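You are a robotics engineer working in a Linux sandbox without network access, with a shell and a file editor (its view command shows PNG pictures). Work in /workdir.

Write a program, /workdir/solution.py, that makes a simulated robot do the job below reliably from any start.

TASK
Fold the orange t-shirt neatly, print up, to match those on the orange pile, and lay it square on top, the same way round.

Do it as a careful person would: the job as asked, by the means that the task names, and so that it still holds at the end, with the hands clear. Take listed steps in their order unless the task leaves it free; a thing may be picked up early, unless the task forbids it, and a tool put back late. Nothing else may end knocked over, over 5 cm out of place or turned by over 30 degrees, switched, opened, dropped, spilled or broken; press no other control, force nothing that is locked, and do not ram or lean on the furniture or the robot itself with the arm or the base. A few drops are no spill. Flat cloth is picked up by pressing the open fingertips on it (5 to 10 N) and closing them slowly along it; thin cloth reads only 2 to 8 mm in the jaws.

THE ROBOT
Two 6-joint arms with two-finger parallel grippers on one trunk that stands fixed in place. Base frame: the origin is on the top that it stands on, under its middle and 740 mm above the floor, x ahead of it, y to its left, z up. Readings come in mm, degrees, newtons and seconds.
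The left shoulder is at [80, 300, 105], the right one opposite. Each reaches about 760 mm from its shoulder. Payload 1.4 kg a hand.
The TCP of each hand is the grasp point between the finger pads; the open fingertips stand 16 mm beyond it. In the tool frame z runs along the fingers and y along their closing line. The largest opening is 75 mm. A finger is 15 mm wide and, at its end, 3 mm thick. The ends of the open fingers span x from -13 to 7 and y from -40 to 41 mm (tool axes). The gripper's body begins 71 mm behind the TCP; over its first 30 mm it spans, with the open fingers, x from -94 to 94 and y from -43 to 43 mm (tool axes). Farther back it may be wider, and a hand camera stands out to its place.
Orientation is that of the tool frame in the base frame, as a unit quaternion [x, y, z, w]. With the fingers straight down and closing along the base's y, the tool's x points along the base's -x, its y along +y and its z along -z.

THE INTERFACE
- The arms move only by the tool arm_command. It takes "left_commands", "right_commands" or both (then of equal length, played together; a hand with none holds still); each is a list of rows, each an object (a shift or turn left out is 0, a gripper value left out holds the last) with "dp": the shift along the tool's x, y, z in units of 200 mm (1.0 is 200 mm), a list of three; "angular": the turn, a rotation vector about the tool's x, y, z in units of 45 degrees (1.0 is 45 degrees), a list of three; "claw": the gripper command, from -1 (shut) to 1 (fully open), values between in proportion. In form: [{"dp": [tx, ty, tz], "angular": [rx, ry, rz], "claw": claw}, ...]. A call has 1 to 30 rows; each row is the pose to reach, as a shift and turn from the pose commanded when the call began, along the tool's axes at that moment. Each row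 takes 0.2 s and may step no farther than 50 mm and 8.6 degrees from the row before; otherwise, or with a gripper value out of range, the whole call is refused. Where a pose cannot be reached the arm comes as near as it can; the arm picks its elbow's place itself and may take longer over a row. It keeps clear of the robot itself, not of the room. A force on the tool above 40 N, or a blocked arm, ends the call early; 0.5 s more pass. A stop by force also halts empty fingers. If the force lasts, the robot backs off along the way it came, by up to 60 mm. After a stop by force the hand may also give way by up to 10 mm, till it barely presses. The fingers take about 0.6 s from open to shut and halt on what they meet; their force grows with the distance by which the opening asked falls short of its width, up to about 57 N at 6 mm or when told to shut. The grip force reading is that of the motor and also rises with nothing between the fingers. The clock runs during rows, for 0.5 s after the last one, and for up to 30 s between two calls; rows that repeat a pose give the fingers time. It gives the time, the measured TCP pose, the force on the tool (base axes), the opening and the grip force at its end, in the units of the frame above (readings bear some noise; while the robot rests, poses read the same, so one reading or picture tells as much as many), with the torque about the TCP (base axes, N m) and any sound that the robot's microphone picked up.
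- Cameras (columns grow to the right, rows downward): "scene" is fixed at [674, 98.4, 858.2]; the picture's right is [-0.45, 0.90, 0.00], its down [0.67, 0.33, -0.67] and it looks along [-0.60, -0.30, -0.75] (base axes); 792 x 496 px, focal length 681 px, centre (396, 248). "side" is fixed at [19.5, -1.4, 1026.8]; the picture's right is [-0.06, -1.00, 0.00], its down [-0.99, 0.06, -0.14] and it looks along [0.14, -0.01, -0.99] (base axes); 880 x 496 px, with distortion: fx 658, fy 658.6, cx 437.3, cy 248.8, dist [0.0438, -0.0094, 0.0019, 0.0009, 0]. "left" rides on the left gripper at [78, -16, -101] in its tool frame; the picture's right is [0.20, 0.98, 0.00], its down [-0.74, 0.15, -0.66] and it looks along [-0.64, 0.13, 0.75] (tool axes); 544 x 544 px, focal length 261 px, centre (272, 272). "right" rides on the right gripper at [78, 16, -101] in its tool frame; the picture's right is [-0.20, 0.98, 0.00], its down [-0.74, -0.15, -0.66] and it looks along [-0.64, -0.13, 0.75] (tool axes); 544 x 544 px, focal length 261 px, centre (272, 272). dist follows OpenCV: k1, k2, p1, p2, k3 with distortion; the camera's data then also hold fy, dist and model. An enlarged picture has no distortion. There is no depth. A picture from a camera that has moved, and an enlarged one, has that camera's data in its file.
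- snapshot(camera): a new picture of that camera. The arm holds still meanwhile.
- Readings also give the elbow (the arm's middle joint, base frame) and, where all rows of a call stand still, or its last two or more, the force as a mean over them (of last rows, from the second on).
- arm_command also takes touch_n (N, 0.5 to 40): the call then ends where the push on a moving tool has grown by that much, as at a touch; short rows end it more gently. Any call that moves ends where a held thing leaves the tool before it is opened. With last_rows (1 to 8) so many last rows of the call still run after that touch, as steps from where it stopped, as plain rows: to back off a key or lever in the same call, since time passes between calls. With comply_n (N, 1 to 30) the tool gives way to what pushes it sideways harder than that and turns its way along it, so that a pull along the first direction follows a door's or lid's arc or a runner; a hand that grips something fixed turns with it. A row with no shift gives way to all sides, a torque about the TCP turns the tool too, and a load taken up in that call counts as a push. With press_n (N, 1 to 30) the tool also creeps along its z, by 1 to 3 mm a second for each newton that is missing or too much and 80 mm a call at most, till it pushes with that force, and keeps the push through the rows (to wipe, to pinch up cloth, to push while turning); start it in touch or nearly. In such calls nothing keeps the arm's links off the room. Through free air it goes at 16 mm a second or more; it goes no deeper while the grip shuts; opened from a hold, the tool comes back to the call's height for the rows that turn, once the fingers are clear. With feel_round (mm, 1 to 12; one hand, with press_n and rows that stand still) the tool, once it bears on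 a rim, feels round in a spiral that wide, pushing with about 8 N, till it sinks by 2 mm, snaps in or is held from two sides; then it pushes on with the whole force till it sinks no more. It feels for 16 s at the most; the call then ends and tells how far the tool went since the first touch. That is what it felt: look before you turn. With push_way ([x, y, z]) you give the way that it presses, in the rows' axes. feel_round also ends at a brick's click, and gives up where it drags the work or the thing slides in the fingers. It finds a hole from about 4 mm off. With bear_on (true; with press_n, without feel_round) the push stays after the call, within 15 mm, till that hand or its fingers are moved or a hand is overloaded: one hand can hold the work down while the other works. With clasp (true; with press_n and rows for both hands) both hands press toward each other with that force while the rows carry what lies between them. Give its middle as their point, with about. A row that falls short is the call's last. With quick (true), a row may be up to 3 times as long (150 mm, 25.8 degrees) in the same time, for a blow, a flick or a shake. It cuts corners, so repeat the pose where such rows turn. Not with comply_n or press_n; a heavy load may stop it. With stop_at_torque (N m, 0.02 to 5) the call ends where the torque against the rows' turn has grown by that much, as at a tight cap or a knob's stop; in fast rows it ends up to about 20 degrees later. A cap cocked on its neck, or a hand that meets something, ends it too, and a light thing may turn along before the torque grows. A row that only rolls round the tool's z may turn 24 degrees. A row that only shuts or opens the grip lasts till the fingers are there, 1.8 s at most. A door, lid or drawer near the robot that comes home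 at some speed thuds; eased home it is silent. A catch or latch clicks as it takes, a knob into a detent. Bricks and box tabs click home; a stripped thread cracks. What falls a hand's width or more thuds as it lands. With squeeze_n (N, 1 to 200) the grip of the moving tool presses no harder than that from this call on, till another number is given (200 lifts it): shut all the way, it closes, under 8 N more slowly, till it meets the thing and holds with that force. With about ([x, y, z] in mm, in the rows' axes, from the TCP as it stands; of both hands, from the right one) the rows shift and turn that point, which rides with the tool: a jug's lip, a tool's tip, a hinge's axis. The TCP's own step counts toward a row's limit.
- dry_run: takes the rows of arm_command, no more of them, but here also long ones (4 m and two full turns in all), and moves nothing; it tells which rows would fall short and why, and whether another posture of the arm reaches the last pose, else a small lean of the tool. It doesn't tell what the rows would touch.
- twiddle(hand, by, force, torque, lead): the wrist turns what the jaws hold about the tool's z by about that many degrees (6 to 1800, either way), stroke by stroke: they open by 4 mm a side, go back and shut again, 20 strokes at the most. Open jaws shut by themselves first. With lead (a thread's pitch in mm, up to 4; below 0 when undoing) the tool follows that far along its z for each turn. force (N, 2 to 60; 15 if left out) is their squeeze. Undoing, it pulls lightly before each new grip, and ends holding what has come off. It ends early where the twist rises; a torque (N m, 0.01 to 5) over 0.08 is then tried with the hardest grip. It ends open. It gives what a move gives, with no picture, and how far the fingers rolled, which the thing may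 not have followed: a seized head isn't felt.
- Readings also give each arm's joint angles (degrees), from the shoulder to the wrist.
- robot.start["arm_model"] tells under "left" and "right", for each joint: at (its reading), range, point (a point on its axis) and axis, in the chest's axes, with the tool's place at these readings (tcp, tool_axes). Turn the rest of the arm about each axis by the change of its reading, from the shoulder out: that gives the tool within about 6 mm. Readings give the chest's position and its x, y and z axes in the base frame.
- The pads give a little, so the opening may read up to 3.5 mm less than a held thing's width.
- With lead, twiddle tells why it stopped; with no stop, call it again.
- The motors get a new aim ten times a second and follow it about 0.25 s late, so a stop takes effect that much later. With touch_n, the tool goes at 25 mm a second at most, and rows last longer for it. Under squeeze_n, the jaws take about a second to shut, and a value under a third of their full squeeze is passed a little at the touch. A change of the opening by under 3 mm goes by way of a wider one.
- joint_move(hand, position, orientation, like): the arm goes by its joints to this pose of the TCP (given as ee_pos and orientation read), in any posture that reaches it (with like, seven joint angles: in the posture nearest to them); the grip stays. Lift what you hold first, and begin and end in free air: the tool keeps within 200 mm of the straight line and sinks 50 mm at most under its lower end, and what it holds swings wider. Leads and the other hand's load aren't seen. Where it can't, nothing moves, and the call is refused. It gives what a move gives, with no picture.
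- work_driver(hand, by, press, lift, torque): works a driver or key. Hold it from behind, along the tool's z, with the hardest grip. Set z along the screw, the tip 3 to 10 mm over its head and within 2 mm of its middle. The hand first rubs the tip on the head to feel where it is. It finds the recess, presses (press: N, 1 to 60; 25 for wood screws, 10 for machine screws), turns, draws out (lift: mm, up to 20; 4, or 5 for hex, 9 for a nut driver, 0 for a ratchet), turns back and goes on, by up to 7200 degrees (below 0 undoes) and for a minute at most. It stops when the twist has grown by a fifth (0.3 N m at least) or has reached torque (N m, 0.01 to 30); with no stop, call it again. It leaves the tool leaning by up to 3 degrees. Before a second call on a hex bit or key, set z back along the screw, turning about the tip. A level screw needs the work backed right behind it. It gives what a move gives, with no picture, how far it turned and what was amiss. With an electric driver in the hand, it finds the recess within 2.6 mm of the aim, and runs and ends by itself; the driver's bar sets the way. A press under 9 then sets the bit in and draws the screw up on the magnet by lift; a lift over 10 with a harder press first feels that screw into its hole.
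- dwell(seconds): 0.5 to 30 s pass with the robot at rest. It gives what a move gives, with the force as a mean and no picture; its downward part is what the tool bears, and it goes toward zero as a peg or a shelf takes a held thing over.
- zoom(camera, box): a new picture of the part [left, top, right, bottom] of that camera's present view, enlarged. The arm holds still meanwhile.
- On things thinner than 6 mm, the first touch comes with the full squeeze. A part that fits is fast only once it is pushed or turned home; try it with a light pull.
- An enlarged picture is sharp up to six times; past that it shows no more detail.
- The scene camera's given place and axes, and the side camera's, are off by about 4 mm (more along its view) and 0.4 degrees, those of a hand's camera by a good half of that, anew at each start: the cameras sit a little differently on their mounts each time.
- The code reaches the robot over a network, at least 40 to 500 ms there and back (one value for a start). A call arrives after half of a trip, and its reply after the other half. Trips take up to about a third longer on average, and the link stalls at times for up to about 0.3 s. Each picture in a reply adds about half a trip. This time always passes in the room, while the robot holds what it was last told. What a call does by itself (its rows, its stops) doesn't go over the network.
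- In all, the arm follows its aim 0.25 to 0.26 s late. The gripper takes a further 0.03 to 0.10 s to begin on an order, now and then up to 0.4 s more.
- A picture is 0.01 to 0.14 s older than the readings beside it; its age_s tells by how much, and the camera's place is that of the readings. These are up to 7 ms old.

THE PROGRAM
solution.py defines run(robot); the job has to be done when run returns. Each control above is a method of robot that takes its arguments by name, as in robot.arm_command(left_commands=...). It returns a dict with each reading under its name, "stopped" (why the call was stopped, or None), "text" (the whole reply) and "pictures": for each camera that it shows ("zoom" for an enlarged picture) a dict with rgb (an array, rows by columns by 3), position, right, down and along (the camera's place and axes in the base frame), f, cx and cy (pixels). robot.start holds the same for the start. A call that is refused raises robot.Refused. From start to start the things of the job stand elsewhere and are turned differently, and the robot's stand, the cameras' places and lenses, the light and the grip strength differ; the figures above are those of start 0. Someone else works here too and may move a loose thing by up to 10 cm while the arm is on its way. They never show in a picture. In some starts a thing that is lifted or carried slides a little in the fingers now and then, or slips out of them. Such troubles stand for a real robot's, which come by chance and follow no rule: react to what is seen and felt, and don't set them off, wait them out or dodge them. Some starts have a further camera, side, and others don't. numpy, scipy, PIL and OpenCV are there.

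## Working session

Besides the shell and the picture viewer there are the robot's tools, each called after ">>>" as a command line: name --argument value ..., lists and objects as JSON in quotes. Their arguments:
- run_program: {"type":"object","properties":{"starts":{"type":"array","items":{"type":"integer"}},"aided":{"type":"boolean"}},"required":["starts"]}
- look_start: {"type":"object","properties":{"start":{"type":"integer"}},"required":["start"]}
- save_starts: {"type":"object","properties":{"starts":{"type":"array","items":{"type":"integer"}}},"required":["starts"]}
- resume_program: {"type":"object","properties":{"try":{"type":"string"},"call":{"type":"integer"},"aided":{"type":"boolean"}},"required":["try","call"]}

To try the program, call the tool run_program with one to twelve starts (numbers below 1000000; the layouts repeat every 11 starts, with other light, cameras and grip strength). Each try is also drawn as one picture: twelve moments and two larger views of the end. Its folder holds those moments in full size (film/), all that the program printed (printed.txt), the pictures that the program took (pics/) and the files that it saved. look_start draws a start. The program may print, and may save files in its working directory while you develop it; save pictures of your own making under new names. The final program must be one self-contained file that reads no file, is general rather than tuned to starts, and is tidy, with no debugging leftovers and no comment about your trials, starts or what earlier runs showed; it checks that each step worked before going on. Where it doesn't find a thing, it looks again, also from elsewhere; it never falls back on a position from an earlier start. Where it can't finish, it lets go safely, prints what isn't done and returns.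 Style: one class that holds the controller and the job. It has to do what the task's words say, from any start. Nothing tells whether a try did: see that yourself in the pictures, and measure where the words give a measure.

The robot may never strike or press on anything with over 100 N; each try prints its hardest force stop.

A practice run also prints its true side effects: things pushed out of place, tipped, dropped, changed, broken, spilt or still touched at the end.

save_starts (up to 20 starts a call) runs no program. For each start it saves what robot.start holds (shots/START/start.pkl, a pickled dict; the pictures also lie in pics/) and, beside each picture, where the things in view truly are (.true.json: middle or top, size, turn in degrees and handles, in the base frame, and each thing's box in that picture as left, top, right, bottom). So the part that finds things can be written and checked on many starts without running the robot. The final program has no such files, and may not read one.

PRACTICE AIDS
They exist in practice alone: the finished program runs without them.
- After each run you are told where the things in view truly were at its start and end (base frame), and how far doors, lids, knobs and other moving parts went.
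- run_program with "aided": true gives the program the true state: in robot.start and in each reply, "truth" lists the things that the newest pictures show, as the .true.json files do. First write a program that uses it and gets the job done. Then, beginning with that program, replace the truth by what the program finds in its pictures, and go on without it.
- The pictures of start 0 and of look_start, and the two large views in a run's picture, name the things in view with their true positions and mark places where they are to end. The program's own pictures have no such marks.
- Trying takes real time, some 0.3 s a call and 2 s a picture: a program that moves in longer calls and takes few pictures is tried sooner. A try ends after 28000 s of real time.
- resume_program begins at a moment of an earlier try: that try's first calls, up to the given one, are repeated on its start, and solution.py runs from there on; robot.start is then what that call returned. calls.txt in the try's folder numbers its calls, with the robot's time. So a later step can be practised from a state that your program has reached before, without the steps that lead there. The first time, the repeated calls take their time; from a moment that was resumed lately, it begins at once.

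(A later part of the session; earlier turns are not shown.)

```bash
cd /workdir; cat src/c_vision.py
```

```text
    # ----------------------------------------------------------------- looking

    @staticmethod
    def project(picture, points):
        """Column, row and depth of base-frame points in a picture."""
        ray = points - np.asarray(picture['position'])
        depth = ray @ np.asarray(picture['along'])
        x, y = (ray @ np.asarray(picture[axis]) / np.maximum(depth, 1) for axis in ('right', 'down'))
        if picture.get('dist') is not None:
            k1, k2, p1, p2, k3 = picture['dist']
            r = np.minimum(x * x + y * y, 3)
            gain = 1 + k1 * r + k2 * r ** 2 + k3 * r ** 3
            x, y = (x * gain + 2 * p1 * x * y + p2 * (r + 2 * x * x),
                    y * gain + p1 * (r + 2 * y * y) + 2 * p2 * x * y)
        return picture['cx'] + picture['f'] * x, picture['cy'] + picture.get('fy', picture['f']) * y, depth

    @staticmethod
    def orange(rgb):
        shade = np.log(cv2.GaussianBlur(rgb.astype('f4'), (0, 0), .7) + 4)
        return (shade[..., 0] - shade[..., 1] > .33) & (shade[..., 1] - shade[..., 2] > .3)

    def top_view(self, picture, height):
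        """A picture laid on the map at a height: what is orange, what is in sight, and its colours."""
        rgb = np.ascontiguousarray(picture['rgb'])
        arms = [solve_arm(hand, *(part[None] for part in self.pose(hand)))[1][0] for hand in HANDS]
        posts = [np.c_[np.linspace([x, y, 0], [x, y, top], 40), np.full(40, radius)]
                 for x, y, top, radius in ((0, 0, 950, 18), (60, 300, 105, 36), (60, -300, 105, 36))]
        balls = np.vstack(arms + posts)
        hidden = np.zeros(rgb.shape[:2], 'u1')
        for column, row, depth, radius in zip(*self.project(picture, balls[:, :3]), balls[:, 3]):
            if depth > 60 and max(abs(column), abs(row)) < 5000:
                cv2.circle(hidden, (int(column), int(row)), int((radius + 14) * picture['f'] / depth), 1, -1)
        cloth = self.orange(rgb)
        column, row, depth = self.project(picture, np.dstack([MAP_X, MAP_Y, np.full_like(MAP_X, height)]))

        def onto_map(image):
            return cv2.remap(image, column.astype('f4') - .5, row.astype('f4') - .5, cv2.INTER_LINEAR)

        seen = (onto_map(((hidden == 0) | ndimage.binary_fill_holes(cloth)).astype('f4')) > .9) & (depth > 0)
        return (onto_map(cloth.astype('f4')) > .5) & seen, seen, onto_map(rgb)

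    def snapshot(self, camera):
        return self.robot.snapshot(camera=camera)['pictures'][camera]

    def look(self, height=5):
        """The shirt as the fixed cameras see it: its mask, outline, print, and where the table is in sight."""
        cloth, seen = np.zeros((2,) + MAP_X.shape, bool)
        rgb = np.zeros(MAP_X.shape + (3,), 'u1')
        for camera in self.cameras:
            orange, visible, colours = self.top_view(self.snapshot(camera), height)
            new = visible & ~seen
            cloth[new], rgb[new] = orange[new], colours[new]
            seen |= visible
        cloth &= np.abs(MAP_Y) < 360
        labels, count = ndimage.label(ndimage.binary_fill_holes(ndimage.binary_closing(cloth, iterations=2)))
        if not count:
            raise RuntimeError('the shirt is not in sight')
        mask = labels == 1 + np.argmax(np.bincount(labels.ravel())[1:])
        border = max(cv2.findContours(mask.astype('u1'), cv2.RETR_EXTERNAL, cv2.CHAIN_APPROX_NONE)[0], key=len)[:, 0]
        border = np.c_[MAP_X[border[:, 1], 0], MAP_Y[0, border[:, 0]]]
        outline = resample(ndimage.gaussian_filter1d(border, 1.2, axis=0, mode='wrap'), 4)
        printed = ndimage.binary_erosion(mask, iterations=4) & ~cloth & seen & (rgb[..., 2] > 1.8 * np.median(rgb[cloth][:, 2]))
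        return {'mask': mask, 'seen': seen, 'rgb': rgb, 'outline': outline, 'print': printed,
                'points': np.c_[MAP_X[mask], MAP_Y[mask]]}

    def survey_table(self):
        """Find how far the table goes, and whether a wall or a drop ends it."""
        found = []
        for camera in self.cameras:
            orange, seen, rgb = self.top_view(self.snapshot(camera), 0)
            shade = np.ma.array(np.log(rgb.mean(2) + 4), mask=orange | ~seen | (np.abs(MAP_Y) > 300))
            change = np.abs(shade[:-4] - shade[2:-2]) + np.abs(shade[4:] - shade[2:-2])
            strength = np.ma.median(change, 1).filled(0) * (change.count(1) > 40) * (MAP_X[2:-2, 0] > 380)
            row = np.argmax(strength) + 2
            if strength.max() > .09 and row > 6:
                beyond, before = np.ma.median(shade[max(row - 20, 0):row - 3]), np.ma.median(shade[row + 30:row + 50])
                found.append((MAP_X[row, 0], bool(beyond - before < -.5)))
        self.edge, drop = found[0] if found else (540., False)
        self.wall = np.inf if drop else self.edge
        self.limit = self.edge - (12 if drop else 56)

    @staticmethod
    def sample(image, points, order=1):
        """Values of a map at table points."""
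        cells = [(MAP_X[0, 0] - points[..., 0]) / CELL, (MAP_Y[0, 0] - points[..., 1]) / CELL]
        return ndimage.map_coordinates(image.astype('f4'), cells, order=order, mode='nearest')

    @staticmethod
    def match(outline, shape, usable):
        """Where a piece of the pattern fits the outline best: the error, and a function that places its points."""
        chain = resample(shape, 4)
        centre = chain.mean(0)
        best = (np.inf,)
        for direction in (1, -1):
            index = (np.arange(len(outline))[:, None] + direction * np.arange(len(chain))) % len(outline)
            pieces = outline[index] @ [1, 1j]
            middle = pieces.mean(1, keepdims=True)
            flip = np.array([1, 1j * direction])
            model = (chain - centre) @ flip
            turn = np.exp(1j * np.angle((pieces - middle) @ model.conj()))[:, None]
            error = np.sqrt(np.mean(np.abs(pieces - middle - turn * model) ** 2, 1))
            error += 1e3 * (1 - usable[index].mean(1))
            k = np.argmin(error)
            if error[k] < best[0]:
                best = error[k], middle[k, 0], turn[k, 0], flip
        error, middle, turn, flip = best

        def place(point):
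            z = middle + turn * ((point - centre) @ flip)
            return np.array([z.real, z.imag])

        return error, place

    @staticmethod
    def bends(outline, span=6):
        """How sharply the outline turns at each point; corners are positive, notches negative."""
        ahead, behind = np.roll(outline, -span, 0) - outline, outline - np.roll(outline, span, 0)
        return wrap(heading(ahead) - heading(behind))

    def corner_near(self, view, spot, within=30):
        """The sharpest corner of the outline near a spot, or the spot itself."""
        outline = view['outline']
        distance = np.linalg.norm(outline - spot, axis=1)
        score = np.where(distance < within, self.bends(outline) - distance / 2, -np.inf)
        return outline[np.argmax(score)] if score.max() > 25 else spot

    def grip_at(self, view, tip, depth=18):
        """A grip on a tip of the cloth: (spot, direction into the cloth), kept on the table and off the wall."""
        points = view['points']
        distance = np.linalg.norm(points - tip, axis=1)
        inward = unit(points[distance < distance.min() + 45].mean(0) - tip)
        spot = tip + depth * inward
        spot[0] = min(spot[0], self.limit)
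        return spot, heading(inward)

    def find_sleeve(self, view):
        """A sleeve that lies free on the far side: its tip and where that puts the other shoulder, or None."""
        outline, best = view['outline'], (7.5, None)
        for opening, underarm, splay in product((1, .8, .62), (1, .4), (60, 90, 120)):
            cuff = SLEEVE_TIP + opening * (CUFF - SLEEVE_TIP)
            armpit = cuff + underarm * (ARMPIT - CUFF)
            shape = np.array([(SHOULDER + PATTERN[5]) / 2, PATTERN[5], SLEEVE_TIP, cuff, armpit,
                              armpit + 55 * towards(splay)])
            error, place = self.match(outline, shape, outline[:, 0] > 190)
            error += (1 - opening) * 2 + (1 - underarm) * 2 + abs(splay - 90) / 50
            if error < best[0]:
                best = error, (self.corner_near(view, place(SLEEVE_TIP)), place(SHOULDER * [-1, 1]))
        return best[1]

    def find_corner(self, view, ends):
        """A free corner from which a straight edge, as long as a hem, runs to one of the held ends: (corner, hand)."""
        outline, found = view['outline'], []
        bends = self.bends(outline, 8)
        peaks = (bends > 55) & (bends == ndimage.maximum_filter1d(bends, 15, mode='wrap'))
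        for k, (hand, end), way in product(np.flatnonzero(peaks), ends.items(), (1, -1)):
            corner = self.corner_near(view, outline[k], 15)
            edge = outline[(k + way * np.arange(4, 42)) % len(outline)] - corner
            along = unit(end - corner)
            stray = np.abs(edge @ [-along[1], along[0]]).mean()
            length = np.linalg.norm(end - corner)
            if corner[0] > end[0] + 90 and 170 < length < 350 and edge[-1] @ along > 130 and stray < 22:
                found.append((stray - length / 10, corner, hand))
        return min(found, key=lambda one: one[0])[1:] if found else None

    def find_hem(self, view):
        """Both hem corners, where the hem lies free at its full length."""
        best = (np.inf,)
        for half in (HEM[0], HEM[0] - 12):
            shape = np.array([[half, 360], [half, HEM[1]], [-half, HEM[1]], [-half, 360]])
            error, place = self.match(view['outline'], shape, view['outline'][:, 0] > 190)
            if error < best[0]:
                best = error, place(shape[1]), place(shape[2])
        return [self.corner_near(view, corner) for corner in best[1:]] if best[0] < 13 else None

    @staticmethod
    def find_flask(view):
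        """The middle of the blue in the print, or None where the print does not show."""
        red, _, blue = np.moveaxis(view['rgb'].astype(float), -1, 0)
        found = view['print'] & (blue > 1.15 * red)
        return np.array([MAP_X[found].mean(), MAP_Y[found].mean()]) if found.sum() > 100 else None

    def on_table(self, lie, points):
        """Pattern points on the table, for a shirt with its collar at lie[:2] and its hem towards lie[2]."""
        points = np.asarray(points, float)
        return lie[:2] + points[..., :1] * self.hem_side * towards(lie[2] - 90) + points[..., 1:] * towards(lie[2])

    def in_pattern(self, lie, points):
        """Table points as (across, down) of a shirt that lies so."""
        return (points - lie[:2]) @ (self.on_table(lie, np.eye(2)) - lie[:2]).T

    def fit_pattern(self, view, down, whole):
        """Fit the pattern, whole or without its near side, to a shirt with its hem roughly towards `down`.

        Gives the lie, how much the shirt is shorter than the pattern, and the misfit of the body and of the sleeves.
        """
        rim = resample(np.vstack([PATTERN[::-1] * [-1, 1], PATTERN[1:]]), 6)
        rim = rim[whole | (rim[:, 0] > -75)]
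        mask = view['mask']
        distance = CELL * (ndimage.distance_transform_edt(~mask) - ndimage.distance_transform_edt(mask))
        clear = ndimage.binary_erosion(view['seen'], iterations=4) & (MAP_X < self.edge - 8)
        sleeve = (np.abs(rim[:, 0]) > 150) & (rim[:, 1] < 235)
        lie = np.array([0., 0, down])
        across, along = self.in_pattern(lie, view['points']).T
        side = np.percentile(across[along > along.max() - 180], 98)
        fit = np.r_[self.on_table(lie, [side - HEM[0], along.max() - HEM[1] + 10]), down, 10]

        def laid(fit):
            return self.on_table(fit, rim - np.outer(rim[:, 1] > 260, [0, fit[3]]))

        for scale in (30, 12, 5):
            used = self.sample(clear, laid(fit), 0) > 0
            if used.sum() < 60:
                return fit[:3], 0, np.inf, np.inf
            fit = optimize.least_squares(
                lambda fit: np.r_[self.sample(distance, laid(fit)[used]) * np.where(sleeve[used], .4, 1), fit[3] / 8],
                fit, loss='cauchy', f_scale=scale, x_scale=[1, 1, .2, 1]).x
        error = np.abs(self.sample(distance, laid(fit)))
        return fit[:3], fit[3], np.percentile(error[used & ~sleeve], 95), np.percentile(np.r_[0, error[used & sleeve]], 90)
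```

```bash
cd /workdir; cat src/d_job.py
```

```text
    # ------------------------------------------------------- spreading the shirt

    def pinch_tip(self, view, tip, hands=HANDS):
        """Pinch a tip with the hand that suits it best; gives that hand, or None after a miss."""
        grip = self.grip_at(view, tip)
        return next(iter(self.pinch_any(*({hand: grip} for hand in hands)) or [None]))

    def draw_out(self, hand):
        """Let the shirt hang from one hand, then trail it across the table."""
        def to(x, y, z):
            at = [x, SIDE[hand] * y, z]
            return {hand: {'at': at, 'yaw': self.outward(hand, at), 'lean': 0}}

        self.move(to(290, 50, 350), to(290, -30, 600))
        self.move(to(290, -30, 490), to(290, -30, 610), to(290, -30, 490), to(290, -30, 600), quick=True)
        self.move(to(270, -170, 540), to(310, 290, 60))

    def take_ends(self, view, tip):
        """Take the shirt by a tip and by the end that then hangs lowest; false where that fails."""
        hand = self.pinch_tip(view, tip)
        for again in (True, True, False):
            if not hand:
                return False
            self.draw_out(hand)
            for _ in range(2):
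                view = self.look()
                distance = np.linalg.norm(view['points'] - self.pose(hand)[0][:2], axis=1)
                other = self.pinch_tip(view, view['points'][np.argmax(distance)], [OTHER[hand]])
                if other:
                    break
            if other and distance.max() > (400 if again else 250):
                return True
            self.release([hand])
            hand = other
        self.release()
        return False

    def hang_up(self, height, creased=False):
        """Raise the held edge level in front of the robot, pull it taut and shake the shirt out; gives its length.

        For a crease the hands turn along with it; else they face ahead.
        """
        left, right = (self.aim[hand][:2] for hand in HANDS)
        span, turn = np.linalg.norm(left - right), wrap(heading(left - right) - 90)
        legs = []
        for share, z in ((.1, 200), (.4, height - 100), (.7, height), (1, height)):
            middle = (1 - share) * (left + right) / 2 + share * np.array([385, 0])
            legs.append({})
            for hand in HANDS:
                at = np.r_[middle + SIDE[hand] * span / 2 * towards(90 + (1 - share) * turn), z]
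                at[0] = np.clip(at[0], 150 + .35 * z, self.wall - 70)
                yaw = self.aim[hand][3] - (share * turn if creased else min(1.5 * share, 1) * self.aim[hand][3])
                legs[-1][hand] = {'at': at, 'yaw': self.rolled(hand, at, yaw), 'lean': 0}
        self.move(*legs)
        if not all(map(self.holds, HANDS)):
            raise RuntimeError('the shirt slipped from a hand')
        while span < 620:
            span += 40
            self.move({hand: {'at': [385, SIDE[hand] * span / 2, height]} for hand in HANDS})
            reached = self.pose('left')[0][1] - self.pose('right')[0][1]
            if span - reached > 20:
                break
        self.move(*({hand: {'at': [x, SIDE[hand] * (reached + 8) / 2, height]} for hand in HANDS}
                    for x in (310, 420, 310, 385)), quick=True)
        return reached + 8

    def lay_across(self):
        """Hang the shirt up from both hands and lay it down towards the robot; true where a short edge is held.

        From a short edge it is laid at a slant, which brings a shoulder within reach of the other side's hand.
        """
        span = self.hang_up(540)
        short = span < 375
        hang, far = (460, min(self.edge + 40, self.wall - 80, 500)) if short else (370, min(self.limit, 500))
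        near, slant = 115 + np.clip(span - 350, 0, 200) * .55, -9 * self.hem_side * short
        slack = max(hang - 50 - far + near, 0)
        middle = (far + near) / 2 if short else near
        path = [(far, hang + 60), (far, hang), (middle, max(hang - far + middle, 50)),
                (middle, max(hang - far + middle - slack, 50)), (near, 50)]
        self.move(*({hand: {'at': np.r_[[near, 0] + (x - near) * towards(slant)
                                        + SIDE[hand] * span / 2 * towards(90 + slant), z]} for hand in HANDS}
                    for x, z in path))
        return short

    def better_grip(self, view):
        """With the shirt laid down in both hands, take one step towards holding both hem corners.

        A hem that lies free is taken at once; a free hem corner pairs with the one that is held;
        holding both sleeves frees the hem. False where no such grip was got.
        """
        ends = {hand: self.pose(hand)[0][:2] for hand in HANDS}
        hem = self.find_hem(view)
        if hem:
            self.release(rest=False)
            return self.pinch_hem(view, hem)
        sleeve, corner = self.find_sleeve(view), self.find_corner(view, ends)
        tip = sleeve[0] if sleeve else view['points'][np.argmax(view['points'][:, 0])]
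        hand = min(HANDS, key=lambda h: np.linalg.norm(ends[h] - (sleeve[1] if sleeve else tip)))
        if sleeve and np.linalg.norm(ends[hand] - tip) > 310:
            hand = OTHER[hand]
        elif corner and not (sleeve and np.linalg.norm(corner[0] - tip) < 60):
            tip, hand = corner[0], OTHER[corner[1]]
        elif tip[0] < ends[hand][0] + 90:
            return False
        self.release([hand], rest=False)
        return bool(self.pinch_tip(view, tip, [hand]))

    def pinch_hem(self, view, corners):
        corners = sorted(corners, key=lambda corner: -corner[1])
        return bool(self.pinch_any({hand: self.grip_at(view, corner) for hand, corner in zip(HANDS, corners)}))

    def fold_line(self, view, lie):
        """Points on the cloth along the fold line of one side, from the shoulder to the hem."""
        down = np.arange(-40, 560, 2.)
        line = self.on_table(lie, np.c_[FOLDED_WIDTH / 2 - 5 * down / HEM[1], down])
        line = line[self.sample(view['mask'], line, 0) > 0]
        if len(line) < 100:
            raise RuntimeError('the shirt does not lie where it was seen')
        return line

    def lay_sideways(self, span, path, slant=0):
        """Move the held side of the shirt through (x, z) points, all turned by `slant`, and let go."""
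        legs = []
        for x, z in path:
            legs.append({'step': 30})
            for hand in HANDS:
                at = np.r_[[340, 0] + (x - 340) * towards(slant) + SIDE[hand] * span / 2 * towards(90 + slant), z]
                at[0] = min(at[0], self.wall - 48)
                legs[-1][hand] = {'at': at, 'yaw': self.rolled(hand, at, self.aim[hand][3] + slant)}
        self.move(*legs)
        self.release()

    def turn_sideways(self, view, lie):
        """With the hem in both hands, trade one corner for the other side's shoulder and lay the shirt sideways."""
        hand = HANDS[self.hem_side > 0]
        line = self.fold_line(view, lie)[8:]
        line = line[line[:, 0] <= self.limit]
        self.release([hand], rest=False)
        shoulder = next((spot for spot in line[:40:5] if self.pinch_poses(hand, spot, lie[2], play=15)), line[40])
        if not self.pinch_any({hand: (shoulder, lie[2])}, play=15):
            return False
        self.lay_sideways(self.hang_up(450), [(560, 430), (560, 365), (390, 190), (195, 32)], 5 * self.hem_side)
        return True

    def open_out(self, view, attempt):
        """Work round the shirt till it lies flat from its hem, then lay it sideways; false where that fails."""
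        hem, sleeve = self.find_hem(view), self.find_sleeve(view)
        outermost = view['points'][np.argmax(view['points'] @ towards(70 * np.sin(2.4 * attempt)))]
        if self.pinch_hem(view, hem) if hem else self.take_ends(view, sleeve[0] if sleeve and attempt else outermost):
            for _ in range(7):
                short = self.lay_across()
                view = self.look()
                lie, slack, body, _ = self.fit_pattern(view, 180 - 9 * self.hem_side, True)
                if short and body < 20 and slack < 90:
                    if self.turn_sideways(view, lie):
                        return True
                    break
                if not self.better_grip(view):
                    break
            self.release()
        return False

    # ----------------------------------------------------------------- folding

    def hang_by_fold_line(self, view, lie):
        """Pinch both ends of the far side's fold line and lift the shirt, so that this side drops behind it."""
        hem_hand = HANDS[self.hem_side < 0]
        line = self.fold_line(view, lie)
        for inset in (0, 2, 4):
            hem = (line[-6 - inset], lie[2] + 90) if self.along else (line[-12 - inset], lie[2] + 180)
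            if self.pinch_any({OTHER[hem_hand]: (line[8 + inset], lie[2]), hem_hand: hem}, play=10):
                if min(self.state[hand + '_grip_width'] for hand in HANDS) > 2.5 or inset == 4:
                    return self.hang_up(450, creased=True)
                self.move({hand: {'by': -35 * UP} for hand in HANDS})
                self.release(rest=False)
        raise RuntimeError('the side could not be pinched')

    def turn_over(self, view, lie):
        """Lay the shirt on its other face."""
        self.lay_sideways(self.hang_by_fold_line(view, lie), [(560, 430), (560, 365), (380, 190), (200, 32)])

    def fold_sides(self, view, lie):
        """From print up: lay one side on the table and the body back over it, with the other side hanging under.

        The strip is laid turned towards the pile, which gives both hands room at its middle.
        """
        far, slant = min(self.edge - 25, self.wall - 95, 445), 12 * self.pile_side
        path = [(far - 71, 430), (far - 71, 373), (far - 236, 208), (far - 236, 190), (far - 25, 45), (far, 26)]
        self.lay_sideways(self.hang_by_fold_line(view, lie), path, slant)
        return self.measure_strip(self.look(10), [0, 0, 90 * self.hem_side + slant])

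    def measure_strip(self, view, lie):
        """The folded strip: its lie, its length, and per slice along it the places of its near and far edges."""
        lie = np.array(lie)
        for _ in range(2):
            across, down = self.in_pattern(lie, view['points']).T
            top, bottom = np.percentile(down, [.2, 99])
            levels = np.arange(top + 55, bottom - 15, 10)
            edges = np.array([[side(across[np.abs(down - level) < 3]) for side in (np.min, np.max)] for level in levels])
            slope, middle = np.polyfit(levels - top, edges.mean(1), 1)
            lie[:2] = self.on_table(lie, [middle, top])
            lie[2] -= self.hem_side * np.degrees(np.arctan(slope))
        return lie, bottom - top + 4, edges - edges.mean()

    def make_strip(self):
        """Get the shirt flat and both its sides folded under it; gives the strip's lie and its edges."""
        turns = None
        for attempt in range(self.ROUNDS):
            view = self.look()
            lie, slack, body, _ = self.fit_pattern(view, 90 * self.hem_side, False)
            flask = self.find_flask(view)
            off = abs(self.in_pattern(lie, flask)[0]) if flask is not None else 0
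            if turns is None or turns > 4 or body > 45 or slack > 130 or off > 30:
                turns = 0 if self.open_out(view, attempt) else None
            elif view['print'].sum() < 120 or body > 20 or abs(slack) > 25:
                self.turn_over(view, lie)
                turns += 1
            else:
                lie, length, edges = self.fold_sides(view, lie)
                if self.neat(length, edges):
                    return lie, edges
                turns = None
        raise RuntimeError('the shirt would not lie flat')

    @staticmethod
    def neat(length, edges):
        widths = np.ptp(edges, axis=1)
        return length > HEM[1] - 40 and 170 < widths.min() and widths.max() < 255

    # --------------------------------------------------------------- the pile

    @staticmethod
    def on_packet(pose, point):
        """A point (towards the collar, to the left of that) of a folded shirt at pose (x, y, heading of the collar)."""
        return pose[..., :2] + point[0] * towards(pose[..., 2]) + point[1] * towards(pose[..., 2] + 90)

    @staticmethod
    def trail(end, corner, length, turn):
        """The poses of a packet that is drawn by a corner along an arc to the pose `end`."""
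        diagonal = heading(np.array(corner, float))
        collar = end[2] - turn * np.linspace(1, 0, 9)
        steps = length / 8 * towards((collar[1:] + collar[:-1]) / 2 + diagonal)
        pivot = end[:2] - PIVOT * towards(end[2] + diagonal) - np.r_[np.cumsum(steps[::-1], 0)[::-1], [[0, 0]]]
        return np.c_[pivot + PIVOT * towards(collar + diagonal), collar]

    def laying(self, pose, grips, yaws):
        """Stops of {hand: (at, yaw)} that lay the hanging packet down at a pose."""
        stops = []
        for back, z in ((215, 300), (215, 265), (170, 220), (125, 180), (80, 140), (40, 110), (0, 90)):
            stops.append({})
            for hand, (along, across) in grips.items():
                at = np.r_[self.on_packet(pose, (along + back, across)), z]
                outward = self.outward(hand, at)
                stops[-1][hand] = at, self.rolled(hand, at, outward + wrap(yaws[hand] + pose[2] - outward))
        return stops

    def beyond(self, pose, points):
        """How far points lie outside a folded shirt at that pose."""
        local = (points - pose[:2]) @ towards(pose[2] + np.array([0, 90])).T
        return (np.abs(local) - [FOLDED_LENGTH / 2, FOLDED_WIDTH / 2]).max(-1)

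    def plan_delivery(self, pile, grips, yaws):
        """Where both hands can lay the packet so that one can draw it onto the pile: its grip and the poses."""
        hand = 'left' if pile[1] > 0 else 'right'
        holds = [(-112, across) for across in (-50, -25, 0, 25, 50)] + list(product((0, 50, 90), (-98, 98)))
        rim = [(a * FOLDED_LENGTH / 2, b * FOLDED_WIDTH / 2) for a in (-1, 0, 1) for b in (-1, 0, 1)]
        ways = [(60 * (hold != grips[hand]) + length + 2 * abs(turn), hold, length, turn) for hold, length, turn
                in product(holds + [grips[hand]], range(0, 451, 15), range(-70, 71, 5)) if abs(turn) <= length / 5]
        for _, hold, length, turn in sorted(ways, key=lambda way: way[0]):
            poses = self.trail(pile, hold, length, turn)
            swept = np.vstack([self.on_packet(poses, point) for point in rim])
            if (np.linalg.norm(swept - BASE[hand][:2], axis=1).min() < 60 or swept[:, 0].max() > min(self.edge + 30, self.wall)
                    or hold != grips[hand] and -15 < self.beyond(pile, self.on_packet(poses[0], hold)) < 40):
                continue
            stops = self.laying(poses[0], grips, yaws)[::3]
            if max(np.linalg.norm(stop[OTHER[hand]][0] - BASE[OTHER[hand]]) for stop in stops) > 770:
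                continue
            try:
                balls = {}
                for h in HANDS:
                    aims = np.array([np.r_[stop[h][0] + 12 * np.r_[towards(self.outward(h, stop[h][0])), 0], stop[h][1], 0, 0]
                                     for stop in stops])
                    balls[h] = solve_arm(h, aims[:, :3], self.postures(h, aims))[1]
            except RuntimeError:
                continue
            if np.diag(arm_gaps(balls['left'], balls['right'])).min() > 25:
                return hold, poses
        raise RuntimeError('the pile is out of reach')

    def draw(self, hand, corner, poses, top):
        """Draw the packet by the held corner through the poses, and let go."""
        legs = []
        for pose in poses:
            at = np.r_[self.on_packet(pose, corner), top + 32]
            legs.append({hand: {'at': at, 'yaw': self.rolled(hand, at, self.aim[hand][3] + pose[2] - poses[0][2]),
                                'lean': 0}, 'step': 15})
        self.move(*legs, {hand: {'by': -6 * UP}})
        self.move({hand: {'by': UP, 'jaw': 30}, 'rows': 3}, {hand: {'by': 70 * UP}})

    def deliver(self, lie, edges, pile, top):
        """Lift the strip by its middle, which folds it in half, and lay it on the pile."""
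        hand = 'left' if pile[1] > 0 else 'right'
        fold = FOLDED_LENGTH + 6
        ends = self.on_table(lie, np.c_[edges[18:22].mean(0) + [14, -14], [fold, fold]])
        spots = dict(zip((OTHER[hand], hand), ends[np.argsort(ends[:, 0])]))
        if not self.pinch_any({h: (spot, lie[2] + 90) for h, spot in spots.items()}, play=10):
            raise RuntimeError('the middle could not be pinched')
        collar = pile[2] + wrap(lie[2] + 180 - pile[2])
        middle = ends.mean(0)
        grips = {h: (12 - FOLDED_LENGTH / 2, (spot - middle) @ towards(collar + 90)) for h, spot in spots.items()}
        yaws = {h: self.aim[h][3] - collar for h in HANDS}
        corner, poses = self.plan_delivery(pile, grips, yaws)
        laying = self.laying(poses[0], grips, yaws)
        goal = np.mean([laying[0][h][0][:2] for h in HANDS], 0)
        stops = []
        for share, z in [(0, z) for z in (110, 160, 210, 260)] + [(k, 300) for k in np.arange(0, 1, .1)]:
            turned = collar + share * (poses[0][2] - collar)
            stops.append({})
            for h in HANDS:
                at = np.r_[middle + share * (goal - middle) + grips[h][1] * towards(turned + 90), z]
                stops[-1][h] = at, self.rolled(h, at, yaws[h] + turned)
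        legs = [{**leg, 'step': 30} for leg in self.keep_apart(stops + laying)]
        self.move(*legs[:len(stops)])
        self.stage('hang', np.r_[goal, 0])
        self.move(*legs[len(stops):])
        self.release([OTHER[hand]])
        self.stage('laid', poses[0])
        if corner != grips[hand]:
            self.move({hand: {'by': -12 * UP}})
            self.release([hand], rest=False)
            spot, edge = self.on_packet(poses[0], corner), poses[0][2] + 90 * (corner[0] < -100)
            if not self.pinch_any({hand: (spot, edge)}, height=top * (self.beyond(pile, spot) < 0), lift=12 * UP, play=10):
                raise RuntimeError('the packet could not be pinched')
            self.stage('regrasp', poses[0])
        self.draw(hand, corner, poses, top)
        return hand

    def viewpoint(self, hand, centre, radius=185):
        """A goal from which the hand's camera sees all of a disc, as nearly from above as may be."""
        picture = self.robot.start['pictures'][hand]
        at, axes = (np.array(self.robot.start[hand + '_ee_pos']),
                    Rotation.from_quat(self.robot.start[hand + '_orientation']).as_matrix())
        mount = axes.T @ (picture['position'] - at)
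        optics = axes.T @ np.array([picture[axis] for axis in ('right', 'down', 'along')]).T
        swing, reach, z, roll, tip, nod = (grid.ravel() for grid in np.meshgrid(
            self.outward(hand, centre) + np.arange(-45, 46, 15), np.arange(220, 421, 50), np.arange(220, 381, 40),
            np.arange(-100, 101, 25), np.arange(15, 56, 10), (0, -15, -30)))
        at = np.c_[BASE[hand][:2] + reach[:, None] * towards(swing), z]
        yaw = swing + roll
        lean = tip[:, None] * towards(swing) + nod[:, None] * towards(yaw)
        axes = tool_axes(yaw, lean)
        rim = np.c_[centre + radius * towards(np.arange(0, 360, 30)), np.full(12, 30)]
        eye = at + axes @ mount
        ray = (rim - eye[:, None]) @ (axes @ optics)
        column, row = (ray[..., k] / np.maximum(ray[..., 2], 1) * picture['f'] for k in (0, 1))
        outside = np.maximum.reduce([np.abs(column) - picture['cx'] + 15, -row - picture['cy'] + 15, row + 15]).max(1)
        cost = 5 * np.maximum(outside, 0) + np.linalg.norm(eye[:, :2] - centre, axis=1) + .3 * z
        k = np.argmin(np.where(self.free(hand, at, axes), cost, np.inf))
        return {'at': at[k], 'yaw': yaw[k], 'lean': lean[k], 'jaw': 75}

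    ROUNDS = 9

    def stage(self, *a):
        pass

    def run(self):
        self.move({hand: self.resting(hand) for hand in HANDS})
        self.rest_joints = {hand: self.state[hand + '_joint angles'] for hand in HANDS}
        self.survey_table()
        self.job()
```

```bash
cd /workdir; cat src/z_dev.py; cat dev/mock.py; cat dev/ed.py; cat dev/rows.py; cat dev/m.py; ls; ls runs | head -100
```

```text
import os, pickle, time, traceback
class Spy:
    def __init__(s,robot): s.r=robot; s.start=robot.start; s.Refused=robot.Refused; s.n=0; s.f=open('log.txt','w'); s.t0=time.time(); s.truth=None; s.pile=None; s.piles={}; s.clock=0; s.note(robot.start)
    def note(s,r):
        for t in r.get('truth') or []:
            if t['name']=='orange t-shirt': s.truth=t
            if t['name'].startswith('folded'): s.piles[t['centre'][2]>22]=t
            if t['name'].startswith('folded') and t['centre'][2]>22: s.pile=t
    def say(s,*a): print(*[np.round(x,1).tolist() if isinstance(x,(np.ndarray,float,np.floating)) else x for x in a],file=s.f,flush=True)
    def __getattr__(s,name):
        def call(**k):
            r=getattr(s.r,name)(**k); s.n+=1; s.note(r); s.clock=r.get('clock') or s.clock
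            odd=[l[:260] for l in r['text'].split('\n') if not l.startswith(('left_','right_','left joints','right joints','stops so','chest','clock','truth'))]
            if name=='arm_command':
                import sys; fr=sys._getframe(); names=[]
                while fr: names.append(fr.f_code.co_name); fr=fr.f_back
                hs=[h for h in HANDS if h+'_commands' in k]
                s.say('#%d'%s.n,'/'.join([n for n in names if n not in('call','move','wrapped')][:2][::-1]),len(k[hs[0]+'_commands']),'t=%.0f/%.0f'%(s.clock,time.time()-s.t0),*['%s%s F%s w%s'%(h[0],np.int_(r[h+'_ee_pos']).tolist(),np.int_(r[h+'_contact_force']).tolist(),r[h+'_grip_width']) for h in hs],odd or '')
            elif name not in('snapshot','zoom') and 'every row' not in r['text']: s.say('#%d'%s.n,name,odd)
            return r
        return call
class Dev(ShirtFolder):
    def px(s,p): return int((860-p[1])/2),int((680-p[0])/2)
    def flush(s):
        if getattr(s,'im',None) is not None: cv2.imwrite(s.imname,s.im[20:330,230:630])
    def look(s,*a):
        import sys; v=super().look(*a); r=s.robot; who=sys._getframe(1).f_code.co_name
        s.im=np.ascontiguousarray(v['rgb'][...,::-1]); s.imname='v%03d_%s.png'%(r.n,who)
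        if r.truth:
            for p,t in zip(r.truth['own_corners']+[r.truth['neck']],'HHSSN'): cv2.putText(s.im,t,(s.px(p)[0]-3,s.px(p)[1]+3),0,0.3,(255,255,255),1)
            r.say('   T',np.int_(r.truth['own_corners']).tolist(),np.int_(r.truth['neck']).tolist(),r.truth['lies_open'],r.truth['top_z'])
        r.say('   look',who,'area',v['mask'].sum()*4,'print',v['print'].sum())
        pickle.dump(dict(mask=np.packbits(v['mask']),seen=np.packbits(v['seen']),rgb=cv2.imencode('.jpg',v['rgb'],[1,97])[1],truth=r.truth,edge=s.edge,wall=s.wall),open(s.imname[:-3]+'pkl','wb'))
        s.flush(); return v
    def fit_pattern(s,v,down,whole):
        lie,k,b,sl=super().fit_pattern(v,down,whole); s.robot.say('   fit',down,lie,float(k),float(b),float(sl))
        if b<55:
            P=np.vstack([PATTERN[::-1]*[-1,1],PATTERN]); P=P-np.outer(P[:,1]>260,[0,k])
            cv2.polylines(s.im,[np.array([s.px(p) for p in s.on_table(lie,P)])],False,(0,255,0),1); cv2.putText(s.im,'%.0f %.0f %.0f'%(k,b,sl),(470,45+20*whole),0,.7,(0,255,255),1); s.flush()
        return lie,k,b,sl
    def pinch_any(s,*c,**k):
        for g in c[0].values(): cv2.circle(s.im,s.px(g[0]),6,(255,255,0),2)
        s.flush(); o=super().pinch_any(*c,**k)
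        if not o: s.robot.say('   NOPINCH',c)
        return o
    def hang_up(s,*a,**k):
        if s.robot.clock>s.stop and a[0]>500 or s.robot.clock>s.stop+110: raise RuntimeError('flat: out of time')
        o=super().hang_up(*a,**k); s.robot.say('   span',o)
        if a[0]<500: cv2.imwrite('z%03d_hang.jpg'%s.robot.n,s.snapshot('scene')['rgb'][...,::-1])
        return o
    stop=270
    def pinch(s,goals,*a):
        ok=super().pinch(goals,*a); s.robot.say('   PINCH',ok,*[(h,np.int_(g['at'][:2]).tolist(),int(g['yaw']),np.int_(g['lean']).tolist()) for h,g in goals.items()]); return ok
    def measure_strip(s,*a):
        o=super().measure_strip(*a); s.robot.say('   strip',o[0],o[1],np.int_(o[2][::4].T).tolist()); return o
    def stage(s,name,pose):
        s.robot.say('   stage',name,pose); s.closeup(name,pose,260 if name=='hang' else 210,150 if name=='hang' else 30); s.robot.say('   T',s.robot.truth)
    def plan_delivery(s,*a):
        o=super().plan_delivery(*a); s.robot.say('   plan',o[0],o[1][0],o[1][-1]); return o
    def fold_sides(s,*a):
        o=super().fold_sides(*a); s.closeup('strip',(340,0),260); return o
    def neat(s,length,edges):
        o=super().neat(length,edges); s.robot.say('   neat',o); return o or (s.robot.clock>s.stop-30 and length>400 and np.ptp(edges,axis=1).mean()<290)
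    def closeup(s,name,c,half=200,z=10):
        for cam in s.cameras:
            p=s.robot.start['pictures'][cam]; P=np.array([[c[0]+i*half,c[1]+j*half,z] for i in(-1,1) for j in(-1,1)]); u,v,_=s.project(p,P); h,w=p['rgb'].shape[:2]
            box=[int(max(u.min(),0)),int(max(v.min(),0)),int(min(u.max(),w)),int(min(v.max(),h))]
            if box[2]-box[0]>40 and box[3]-box[1]>40:
                cv2.imwrite('z%03d_%s_%s.jpg'%(s.robot.n,name,cam),s.robot.zoom(camera=cam,box=box)['pictures']['zoom']['rgb'][...,::-1])
    def handview(s,name,hand,goal):
        s.move({hand:goal}); p=s.snapshot(hand); pickle.dump(dict(p=p,pile=s.robot.pile,truth=s.robot.truth,pose=s.pose(hand)),open('h_%s.pkl'%name,'wb')); cv2.imwrite('h_%s.jpg'%name,p['rgb'][...,::-1])
    def fixed(s,name): pickle.dump(dict(p={c:s.snapshot(c) for c in s.cameras},pile=s.robot.pile,piles=s.robot.piles,truth=s.robot.truth,pose={h:s.pose(h) for h in HANDS}),open('f_%s.pkl'%name,'wb'))
    def job(s):
        r=s.robot; r.say('edge',s.edge,s.wall)
        for hand in HANDS:
            if r.pile is None: s.move({hand:s.viewpoint(hand,np.array([170.,530*SIDE[hand]]))}); s.snapshot(hand); s.move({hand:s.resting(hand)})
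        T=r.pile; c=np.array(T['centre'][:2]); hand='left' if c[1]>0 else 'right'; r.say('pile',T)
        s.pile_side=SIDE[hand]; s.hem_side=int(np.sign(c[1])*np.sign(np.cos(np.radians(T['yaw']+90)))); s.along=int(os.getcwd().split('start')[-1])%2; r.say('along',s.along,s.hem_side)
        vp=s.viewpoint(hand,c); r.say('vp',vp); s.handview('before',hand,vp); s.move({hand:s.resting(hand)})
        at=[330,60*SIDE[hand],330]
        for k in range(4):
            try:
                lie,edges=s.make_strip()
                s.deliver(lie,edges,np.r_[c,T['yaw']+90],41.); s.handview('after',hand,vp); s.move({hand:s.resting(hand)}); s.move({hand:{'at':at,'yaw':s.outward(hand,at)}}); s.closeup('pile',c,200,50); s.fixed('end'); r.say('END',r.truth)
                print('DONE',r.clock); return
            except RuntimeError as e:
                r.say('TROUBLE',str(e)); print('TROUBLE',r.n,e)
                if r.clock>s.stop or 'flat' in str(e): return
                s.recover()
def run(robot):
    try: Dev(Spy(robot)).run()
    except Exception: print(traceback.format_exc()[-900:])
"""kinematic stand-in: checks reach and arm-to-arm gaps of every planned move"""
import sys,pickle,numpy as np
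exec(''.join(open('/workdir/src/'+f).read() for f in ('a_head.py','b_motion.py','c_vision.py','d_job.py')))
class R:
    def __init__(s,st): s.start=st; s.p={h:(np.array(st[h+'_ee_pos']),Rotation.from_quat(st[h+'_orientation']).as_matrix()) for h in HANDS}; s.t=0; s.span=500; s.verbose=True
    def dry_run(s,**k):
        n=len(next(iter(k.values()))); B={}
        for h in HANDS:
            p,A=s.p[h]; rows=k.get(h+'_commands',[dict(dp=[0,0,0],angular=[0,0,0])]*n)
            B[h]=solve_arm(h,np.array([p+A@np.array(r['dp'])*200 for r in rows]),np.array([A@Rotation.from_rotvec(np.radians(np.array(r['angular'])*45)).as_matrix() for r in rows]))[1]
        gap=min((cdist(l[:,:3],r[:,:3])-l[:,3:]-r[:,3]).min() for l,r in zip(B['left'],B['right']))
        if gap<15: print('   dry short',int(gap))
        return dict(text='ok' if gap>=15 else 'short')
    def joint_move(s,hand,position,orientation,like):
        print('   JOINT MOVE'); s.p[hand]=(np.array(position,float),Rotation.from_quat(orientation).as_matrix()); return s.out
    def arm_command(s,quick=False,**k):
        P={h:[s.p[h]] for h in HANDS}; n=len(next(iter(k.values())))
        for h in HANDS:
            p,A=s.p[h]
            for i in range(n):
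                r=k[h+'_commands'][i] if h+'_commands' in k else dict(dp=[0,0,0],angular=[0,0,0])
                q=(p+A@np.array(r['dp'])*200,A@Rotation.from_rotvec(np.radians(np.array(r['angular'])*45)).as_matrix())
                d=np.linalg.norm(q[0]-P[h][-1][0]); a=np.degrees(Rotation.from_matrix(q[1]@P[h][-1][1].T).magnitude())
                assert d<=50*(3 if quick else 1) and a<=8.6*(3 if quick else 1),(d,a)
                P[h].append(q)
            s.p[h]=P[h][-1]
        B={h:solve_arm(h,np.array([a for a,b in P[h]]),np.array([b for a,b in P[h]])) for h in HANDS}
        gap=[(cdist(l[:,:3],r[:,:3])-l[:,3:]-r[:,3]).min() for l,r in zip(B['left'][1],B['right'][1])]
        kk=np.argmin(gap); l,r=B['left'][1][kk],B['right'][1][kk]; D=cdist(l[:,:3],r[:,:3])-l[:,3:]-r[:,3]; ij=np.unravel_index(D.argmin(),D.shape); NM=['up']*5+['fore']*6+['wr0','motor','wr','wr2']+['rail']*2+['body']*2+['cam0','cam']+['fin']*2
        pair=(NM[ij[0]],np.int_(l[ij[0],:3]).tolist(),NM[ij[1]],np.int_(r[ij[1],:3]).tolist()) if min(gap)<25 else ''
        low=min((B[h][1][:,:-2,2]-B[h][1][:,:-2,3]).min() for h in HANDS)
        s.t+=n*.2+.8; fr=sys._getframe(2).f_code.co_name
        tilt={h:int(np.degrees(np.arccos(np.clip(-s.p[h][1][2,2],-1,1)))) for h in HANDS}
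        if s.verbose or min(gap)<25 or low<-15 or not all(B[h][0].all() for h in HANDS): print(' ',fr,n,'gap %.0f@%d low %.0f'%(min(gap),np.argmin(gap),low),'bad',[int((~B[h][0]).sum()) for h in HANDS],*[(np.int_(s.p[h][0]).tolist(),tilt[h]) for h in HANDS],pair)
        out=dict(stopped=None,text='')
        for h in HANDS: out.update({h+'_ee_pos':s.p[h][0],h+'_orientation':Rotation.from_matrix(s.p[h][1]).as_quat(),h+'_grip_width':3.})
        d=out['left_ee_pos'][1]-out['right_ee_pos'][1]
        if fr=='hang_up' and d>s.span: out['left_ee_pos']=out['left_ee_pos']-[0,(d-s.span)/2,0]; out['right_ee_pos']=out['right_ee_pos']+[0,(d-s.span)/2,0]
        s.out=out; return out
def poly(P):
    m=np.zeros(MAP_X.shape,'u1'); cv2.fillPoly(m,[np.int32(np.c_[(860-P[:,1])/2,(680-P[:,0])/2].round())],1); mask=m>0
    b=max(cv2.findContours(m,cv2.RETR_EXTERNAL,cv2.CHAIN_APPROX_NONE)[0],key=len)[:,0]; b=np.c_[MAP_X[b[:,1],0],MAP_Y[0,b[:,0]]]
    return dict(mask=mask,seen=np.ones_like(mask),outline=resample(ndimage.gaussian_filter1d(b,1.2,axis=0,mode='wrap'),4),points=np.c_[MAP_X[mask],MAP_Y[mask]],print=np.zeros(3))
full=np.vstack([PATTERN[::-1]*[-1,1],PATTERN]); clip=lambda lo,hi,b=999:np.c_[np.clip(full[:,0],lo,hi),np.minimum(full[:,1],b)]
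PILES=[(450,np.inf,(205,520,180)),(550,550,(106,-549,30)),(600,600,(123,-561,3)),(600,600,(192,-582,-13)),(497,np.inf,(271,509,182)),(600,600,(187,-554,31)),(600,600,(207,-536,16)),(600,600,(240,-520,-1)),(600,600,(176,-505,17)),(600,600,(111,-567,-20)),(600,600,(180,-536,30))]
def make(edge,wall,verbose,side=-1):
    r=R(pickle.load(open('/workdir/shots/0/start.pkl','rb'))); r.verbose=verbose; F=ShirtFolder(r); F.edge=edge; F.wall=wall; F.limit=min(edge-12,wall-56); F.hem_side=side; F.rest_joints=dict(left=0,right=0); F.along=False
    F.move({h:F.resting(h) for h in HANDS}); return r,F
def front(edge,wall,verbose,along):
    r,F=make(edge,wall,verbose); F.pile_side=1 if wall>1e4 else -1; F.look=lambda *a:poly(F.on_table(np.array([340,250,-90.]),clip(-105,105))); side=F.hem_side; F.along=along
    def hold(a,b,span):
        r.span=span; assert F.pinch_any({'left':a,'right':b}); print('lay',F.lay_across())
    hold(([310,290],-90),([300,-150],90),520); F.release(rest=False); hold(([F.limit-10,150],-135),([F.limit-10,-150],135),340)
    lie=np.array([545,0,180.-9*side]); lie[:2]=np.array([115,0])-HEM[1]*towards(lie[2])*.97
    v=poly(F.on_table(lie,full)); lie=F.fit_pattern(v,180-9*side,True); print(lie); r.span=414
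    assert F.turn_sideways(v,lie[0])
    lie=np.array([305,-253*side,side*93.]); v=poly(F.on_table(lie,clip(-107,999))); print(lie,F.fit_pattern(v,90*side,False))
    F.turn_over(v,lie); F.fold_sides(v,lie)
def back(edge,wall,pile,verbose):
    r,F=make(edge,wall,verbose); side=F.hem_side
    F.pile_side=np.sign(pile[1]); h=side*90.+12*F.pile_side; lie=np.r_[[min(edge-25,wall-95,445)-100,0]-253*towards(h),h]; v=poly(F.on_table(lie,clip(-105,105))); lie,length,edges=F.measure_strip(v,[0,0,90*side]); print(lie,length,F.neat(length,edges))
    pd=F.plan_delivery
    def spy(*a):
        c,p=pd(*a); print('  corner',c,'from',p[0],'to',p[-1]); return c,p
    F.plan_delivery=spy
    hand=F.deliver(lie,edges,np.array(pile,float),41.)
    vp=F.viewpoint(hand,np.array(pile[:2],float)); F.move({hand:vp}); F.move({hand:F.resting(hand)}); print(r.t)
if __name__=='__main__':
  import traceback
  np.set_printoptions(precision=1,suppress=True,legacy='1.25')
  if 'f' in sys.argv[1]:
   for i,a in enumerate([(600,600),(550,550),(450,np.inf),(497,np.inf)]):
    for al in (0,1):
     print('==',a,al)
     try: front(*a,i==0 and al==0,al)
     except (RuntimeError,AssertionError) as e: print('ERR',traceback.format_exc()[-500:])
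  if 'b' in sys.argv[1]:
   for i,a in enumerate(PILES):
     print('==',i,a)
     try: back(*a,str(i) in sys.argv[2:])
     except (RuntimeError,AssertionError) as e: print('ERR',traceback.format_exc()[-400:])
def sub(f,a,b):
    f='/workdir/src/'+f; s=open(f).read(); assert s.count(a)==1,(f,a,s.count(a)); open(f,'w').write(s.replace(a,b))
def between(f,a,b,new):
    f='/workdir/src/'+f; s=open(f).read(); i=s.index(a); j=s.index(b,i) if b else len(s); open(f,'w').write(s[:i]+new+s[j:])
"""rows.py RUN starts... : one row of looks per start"""
import sys,glob,cv2,numpy as np,os
run=sys.argv[1]; W=int(os.environ.get('W',230)); C=int(os.environ.get('C',8)); pat=os.environ.get('P','')
rows=[]
for s in sys.argv[2:]:
    fs=[f for f in sorted(glob.glob(f'/workdir/runs/{run}_start{s}/v*.png')) if any(p in f for p in pat.split(',')) and not (os.environ.get('X') and os.environ['X'] in f)]
    ims=[]
    for f in fs:
        im=cv2.imread(f)[:,30:370]; im=cv2.resize(im,(W,int(W*310/340)),interpolation=cv2.INTER_AREA); im=np.clip(im*1.2,0,255).astype('u1')
        cv2.putText(im,s+' '+os.path.basename(f)[1:-4][:12],(2,12),0,.45,(0,255,255),1); ims.append(im)
    if not ims: continue
    while len(ims)%C: ims.append(0*ims[0])
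    rows+=[np.hstack(ims[i:i+C]) for i in range(0,len(ims),C)]
cv2.imwrite('/workdir/v/m.jpg',np.vstack(rows),[1,90])
import sys,cv2,numpy as np,os
def mont(files,out,cols=3,w=600,gain=1.0):
    ims=[]
    for f in files:
        im=cv2.imread(f) if isinstance(f,str) else f
        im=cv2.resize(im,(w,int(im.shape[0]*w/im.shape[1])),interpolation=cv2.INTER_AREA if im.shape[1]>w else cv2.INTER_CUBIC)
        im=np.clip(im*gain,0,255).astype('u1')
        if isinstance(f,str): cv2.putText(im,os.path.basename(f)[:-4],(4,16),0,0.55,(0,255,0),2)
        ims.append(im)
    rows=[]
    for i in range(0,len(ims),cols):
        r=ims[i:i+cols]; h=max(a.shape[0] for a in r)
        row=np.zeros((h,w*cols,3),'u1')
        for j,a in enumerate(r): row[:a.shape[0],j*w:(j+1)*w]=a
        rows.append(row)
    cv2.imwrite(out,np.vstack(rows),[cv2.IMWRITE_JPEG_QUALITY,90])
if __name__=='__main__':
    mont(sys.argv[3:],'/workdir/v/m.jpg',int(sys.argv[1]),int(sys.argv[2]),float(os.environ.get('G',1.2)))
dev
pics
runs
shots
solution.py
src
src_v1
src_v2
start0
v
002_start9
004_start9
005_start3
005_start5
005_start6
005_start9
006_start0
006_start1
006_start10
006_start11
006_start2
006_start3
006_start4
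006_start5
006_start6
006_start7
006_start8
006_start9
007_start0
007_start1
007_start10
007_start11
007_start2
007_start3
007_start4
007_start5
007_start6
007_start7
007_start8
007_start9
008_start3
009_start2
010_start0
010_start1
010_start10
010_start11
010_start2
010_start3
010_start4
010_start5
010_start6
010_start7
010_start8
010_start9
011_start0
011_start1
011_start10
011_start11
011_start2
011_start3
011_start4
011_start5
011_start6
011_start7
011_start8
011_start9
012_start11
012_start12
012_start13
012_start14
012_start15
012_start16
012_start17
012_start18
012_start19
012_start20
012_start21
012_start22
013_start11
013_start12
013_start13
013_start14
013_start15
013_start16
013_start17
013_start18
013_start19
013_start20
013_start21
013_start22
```

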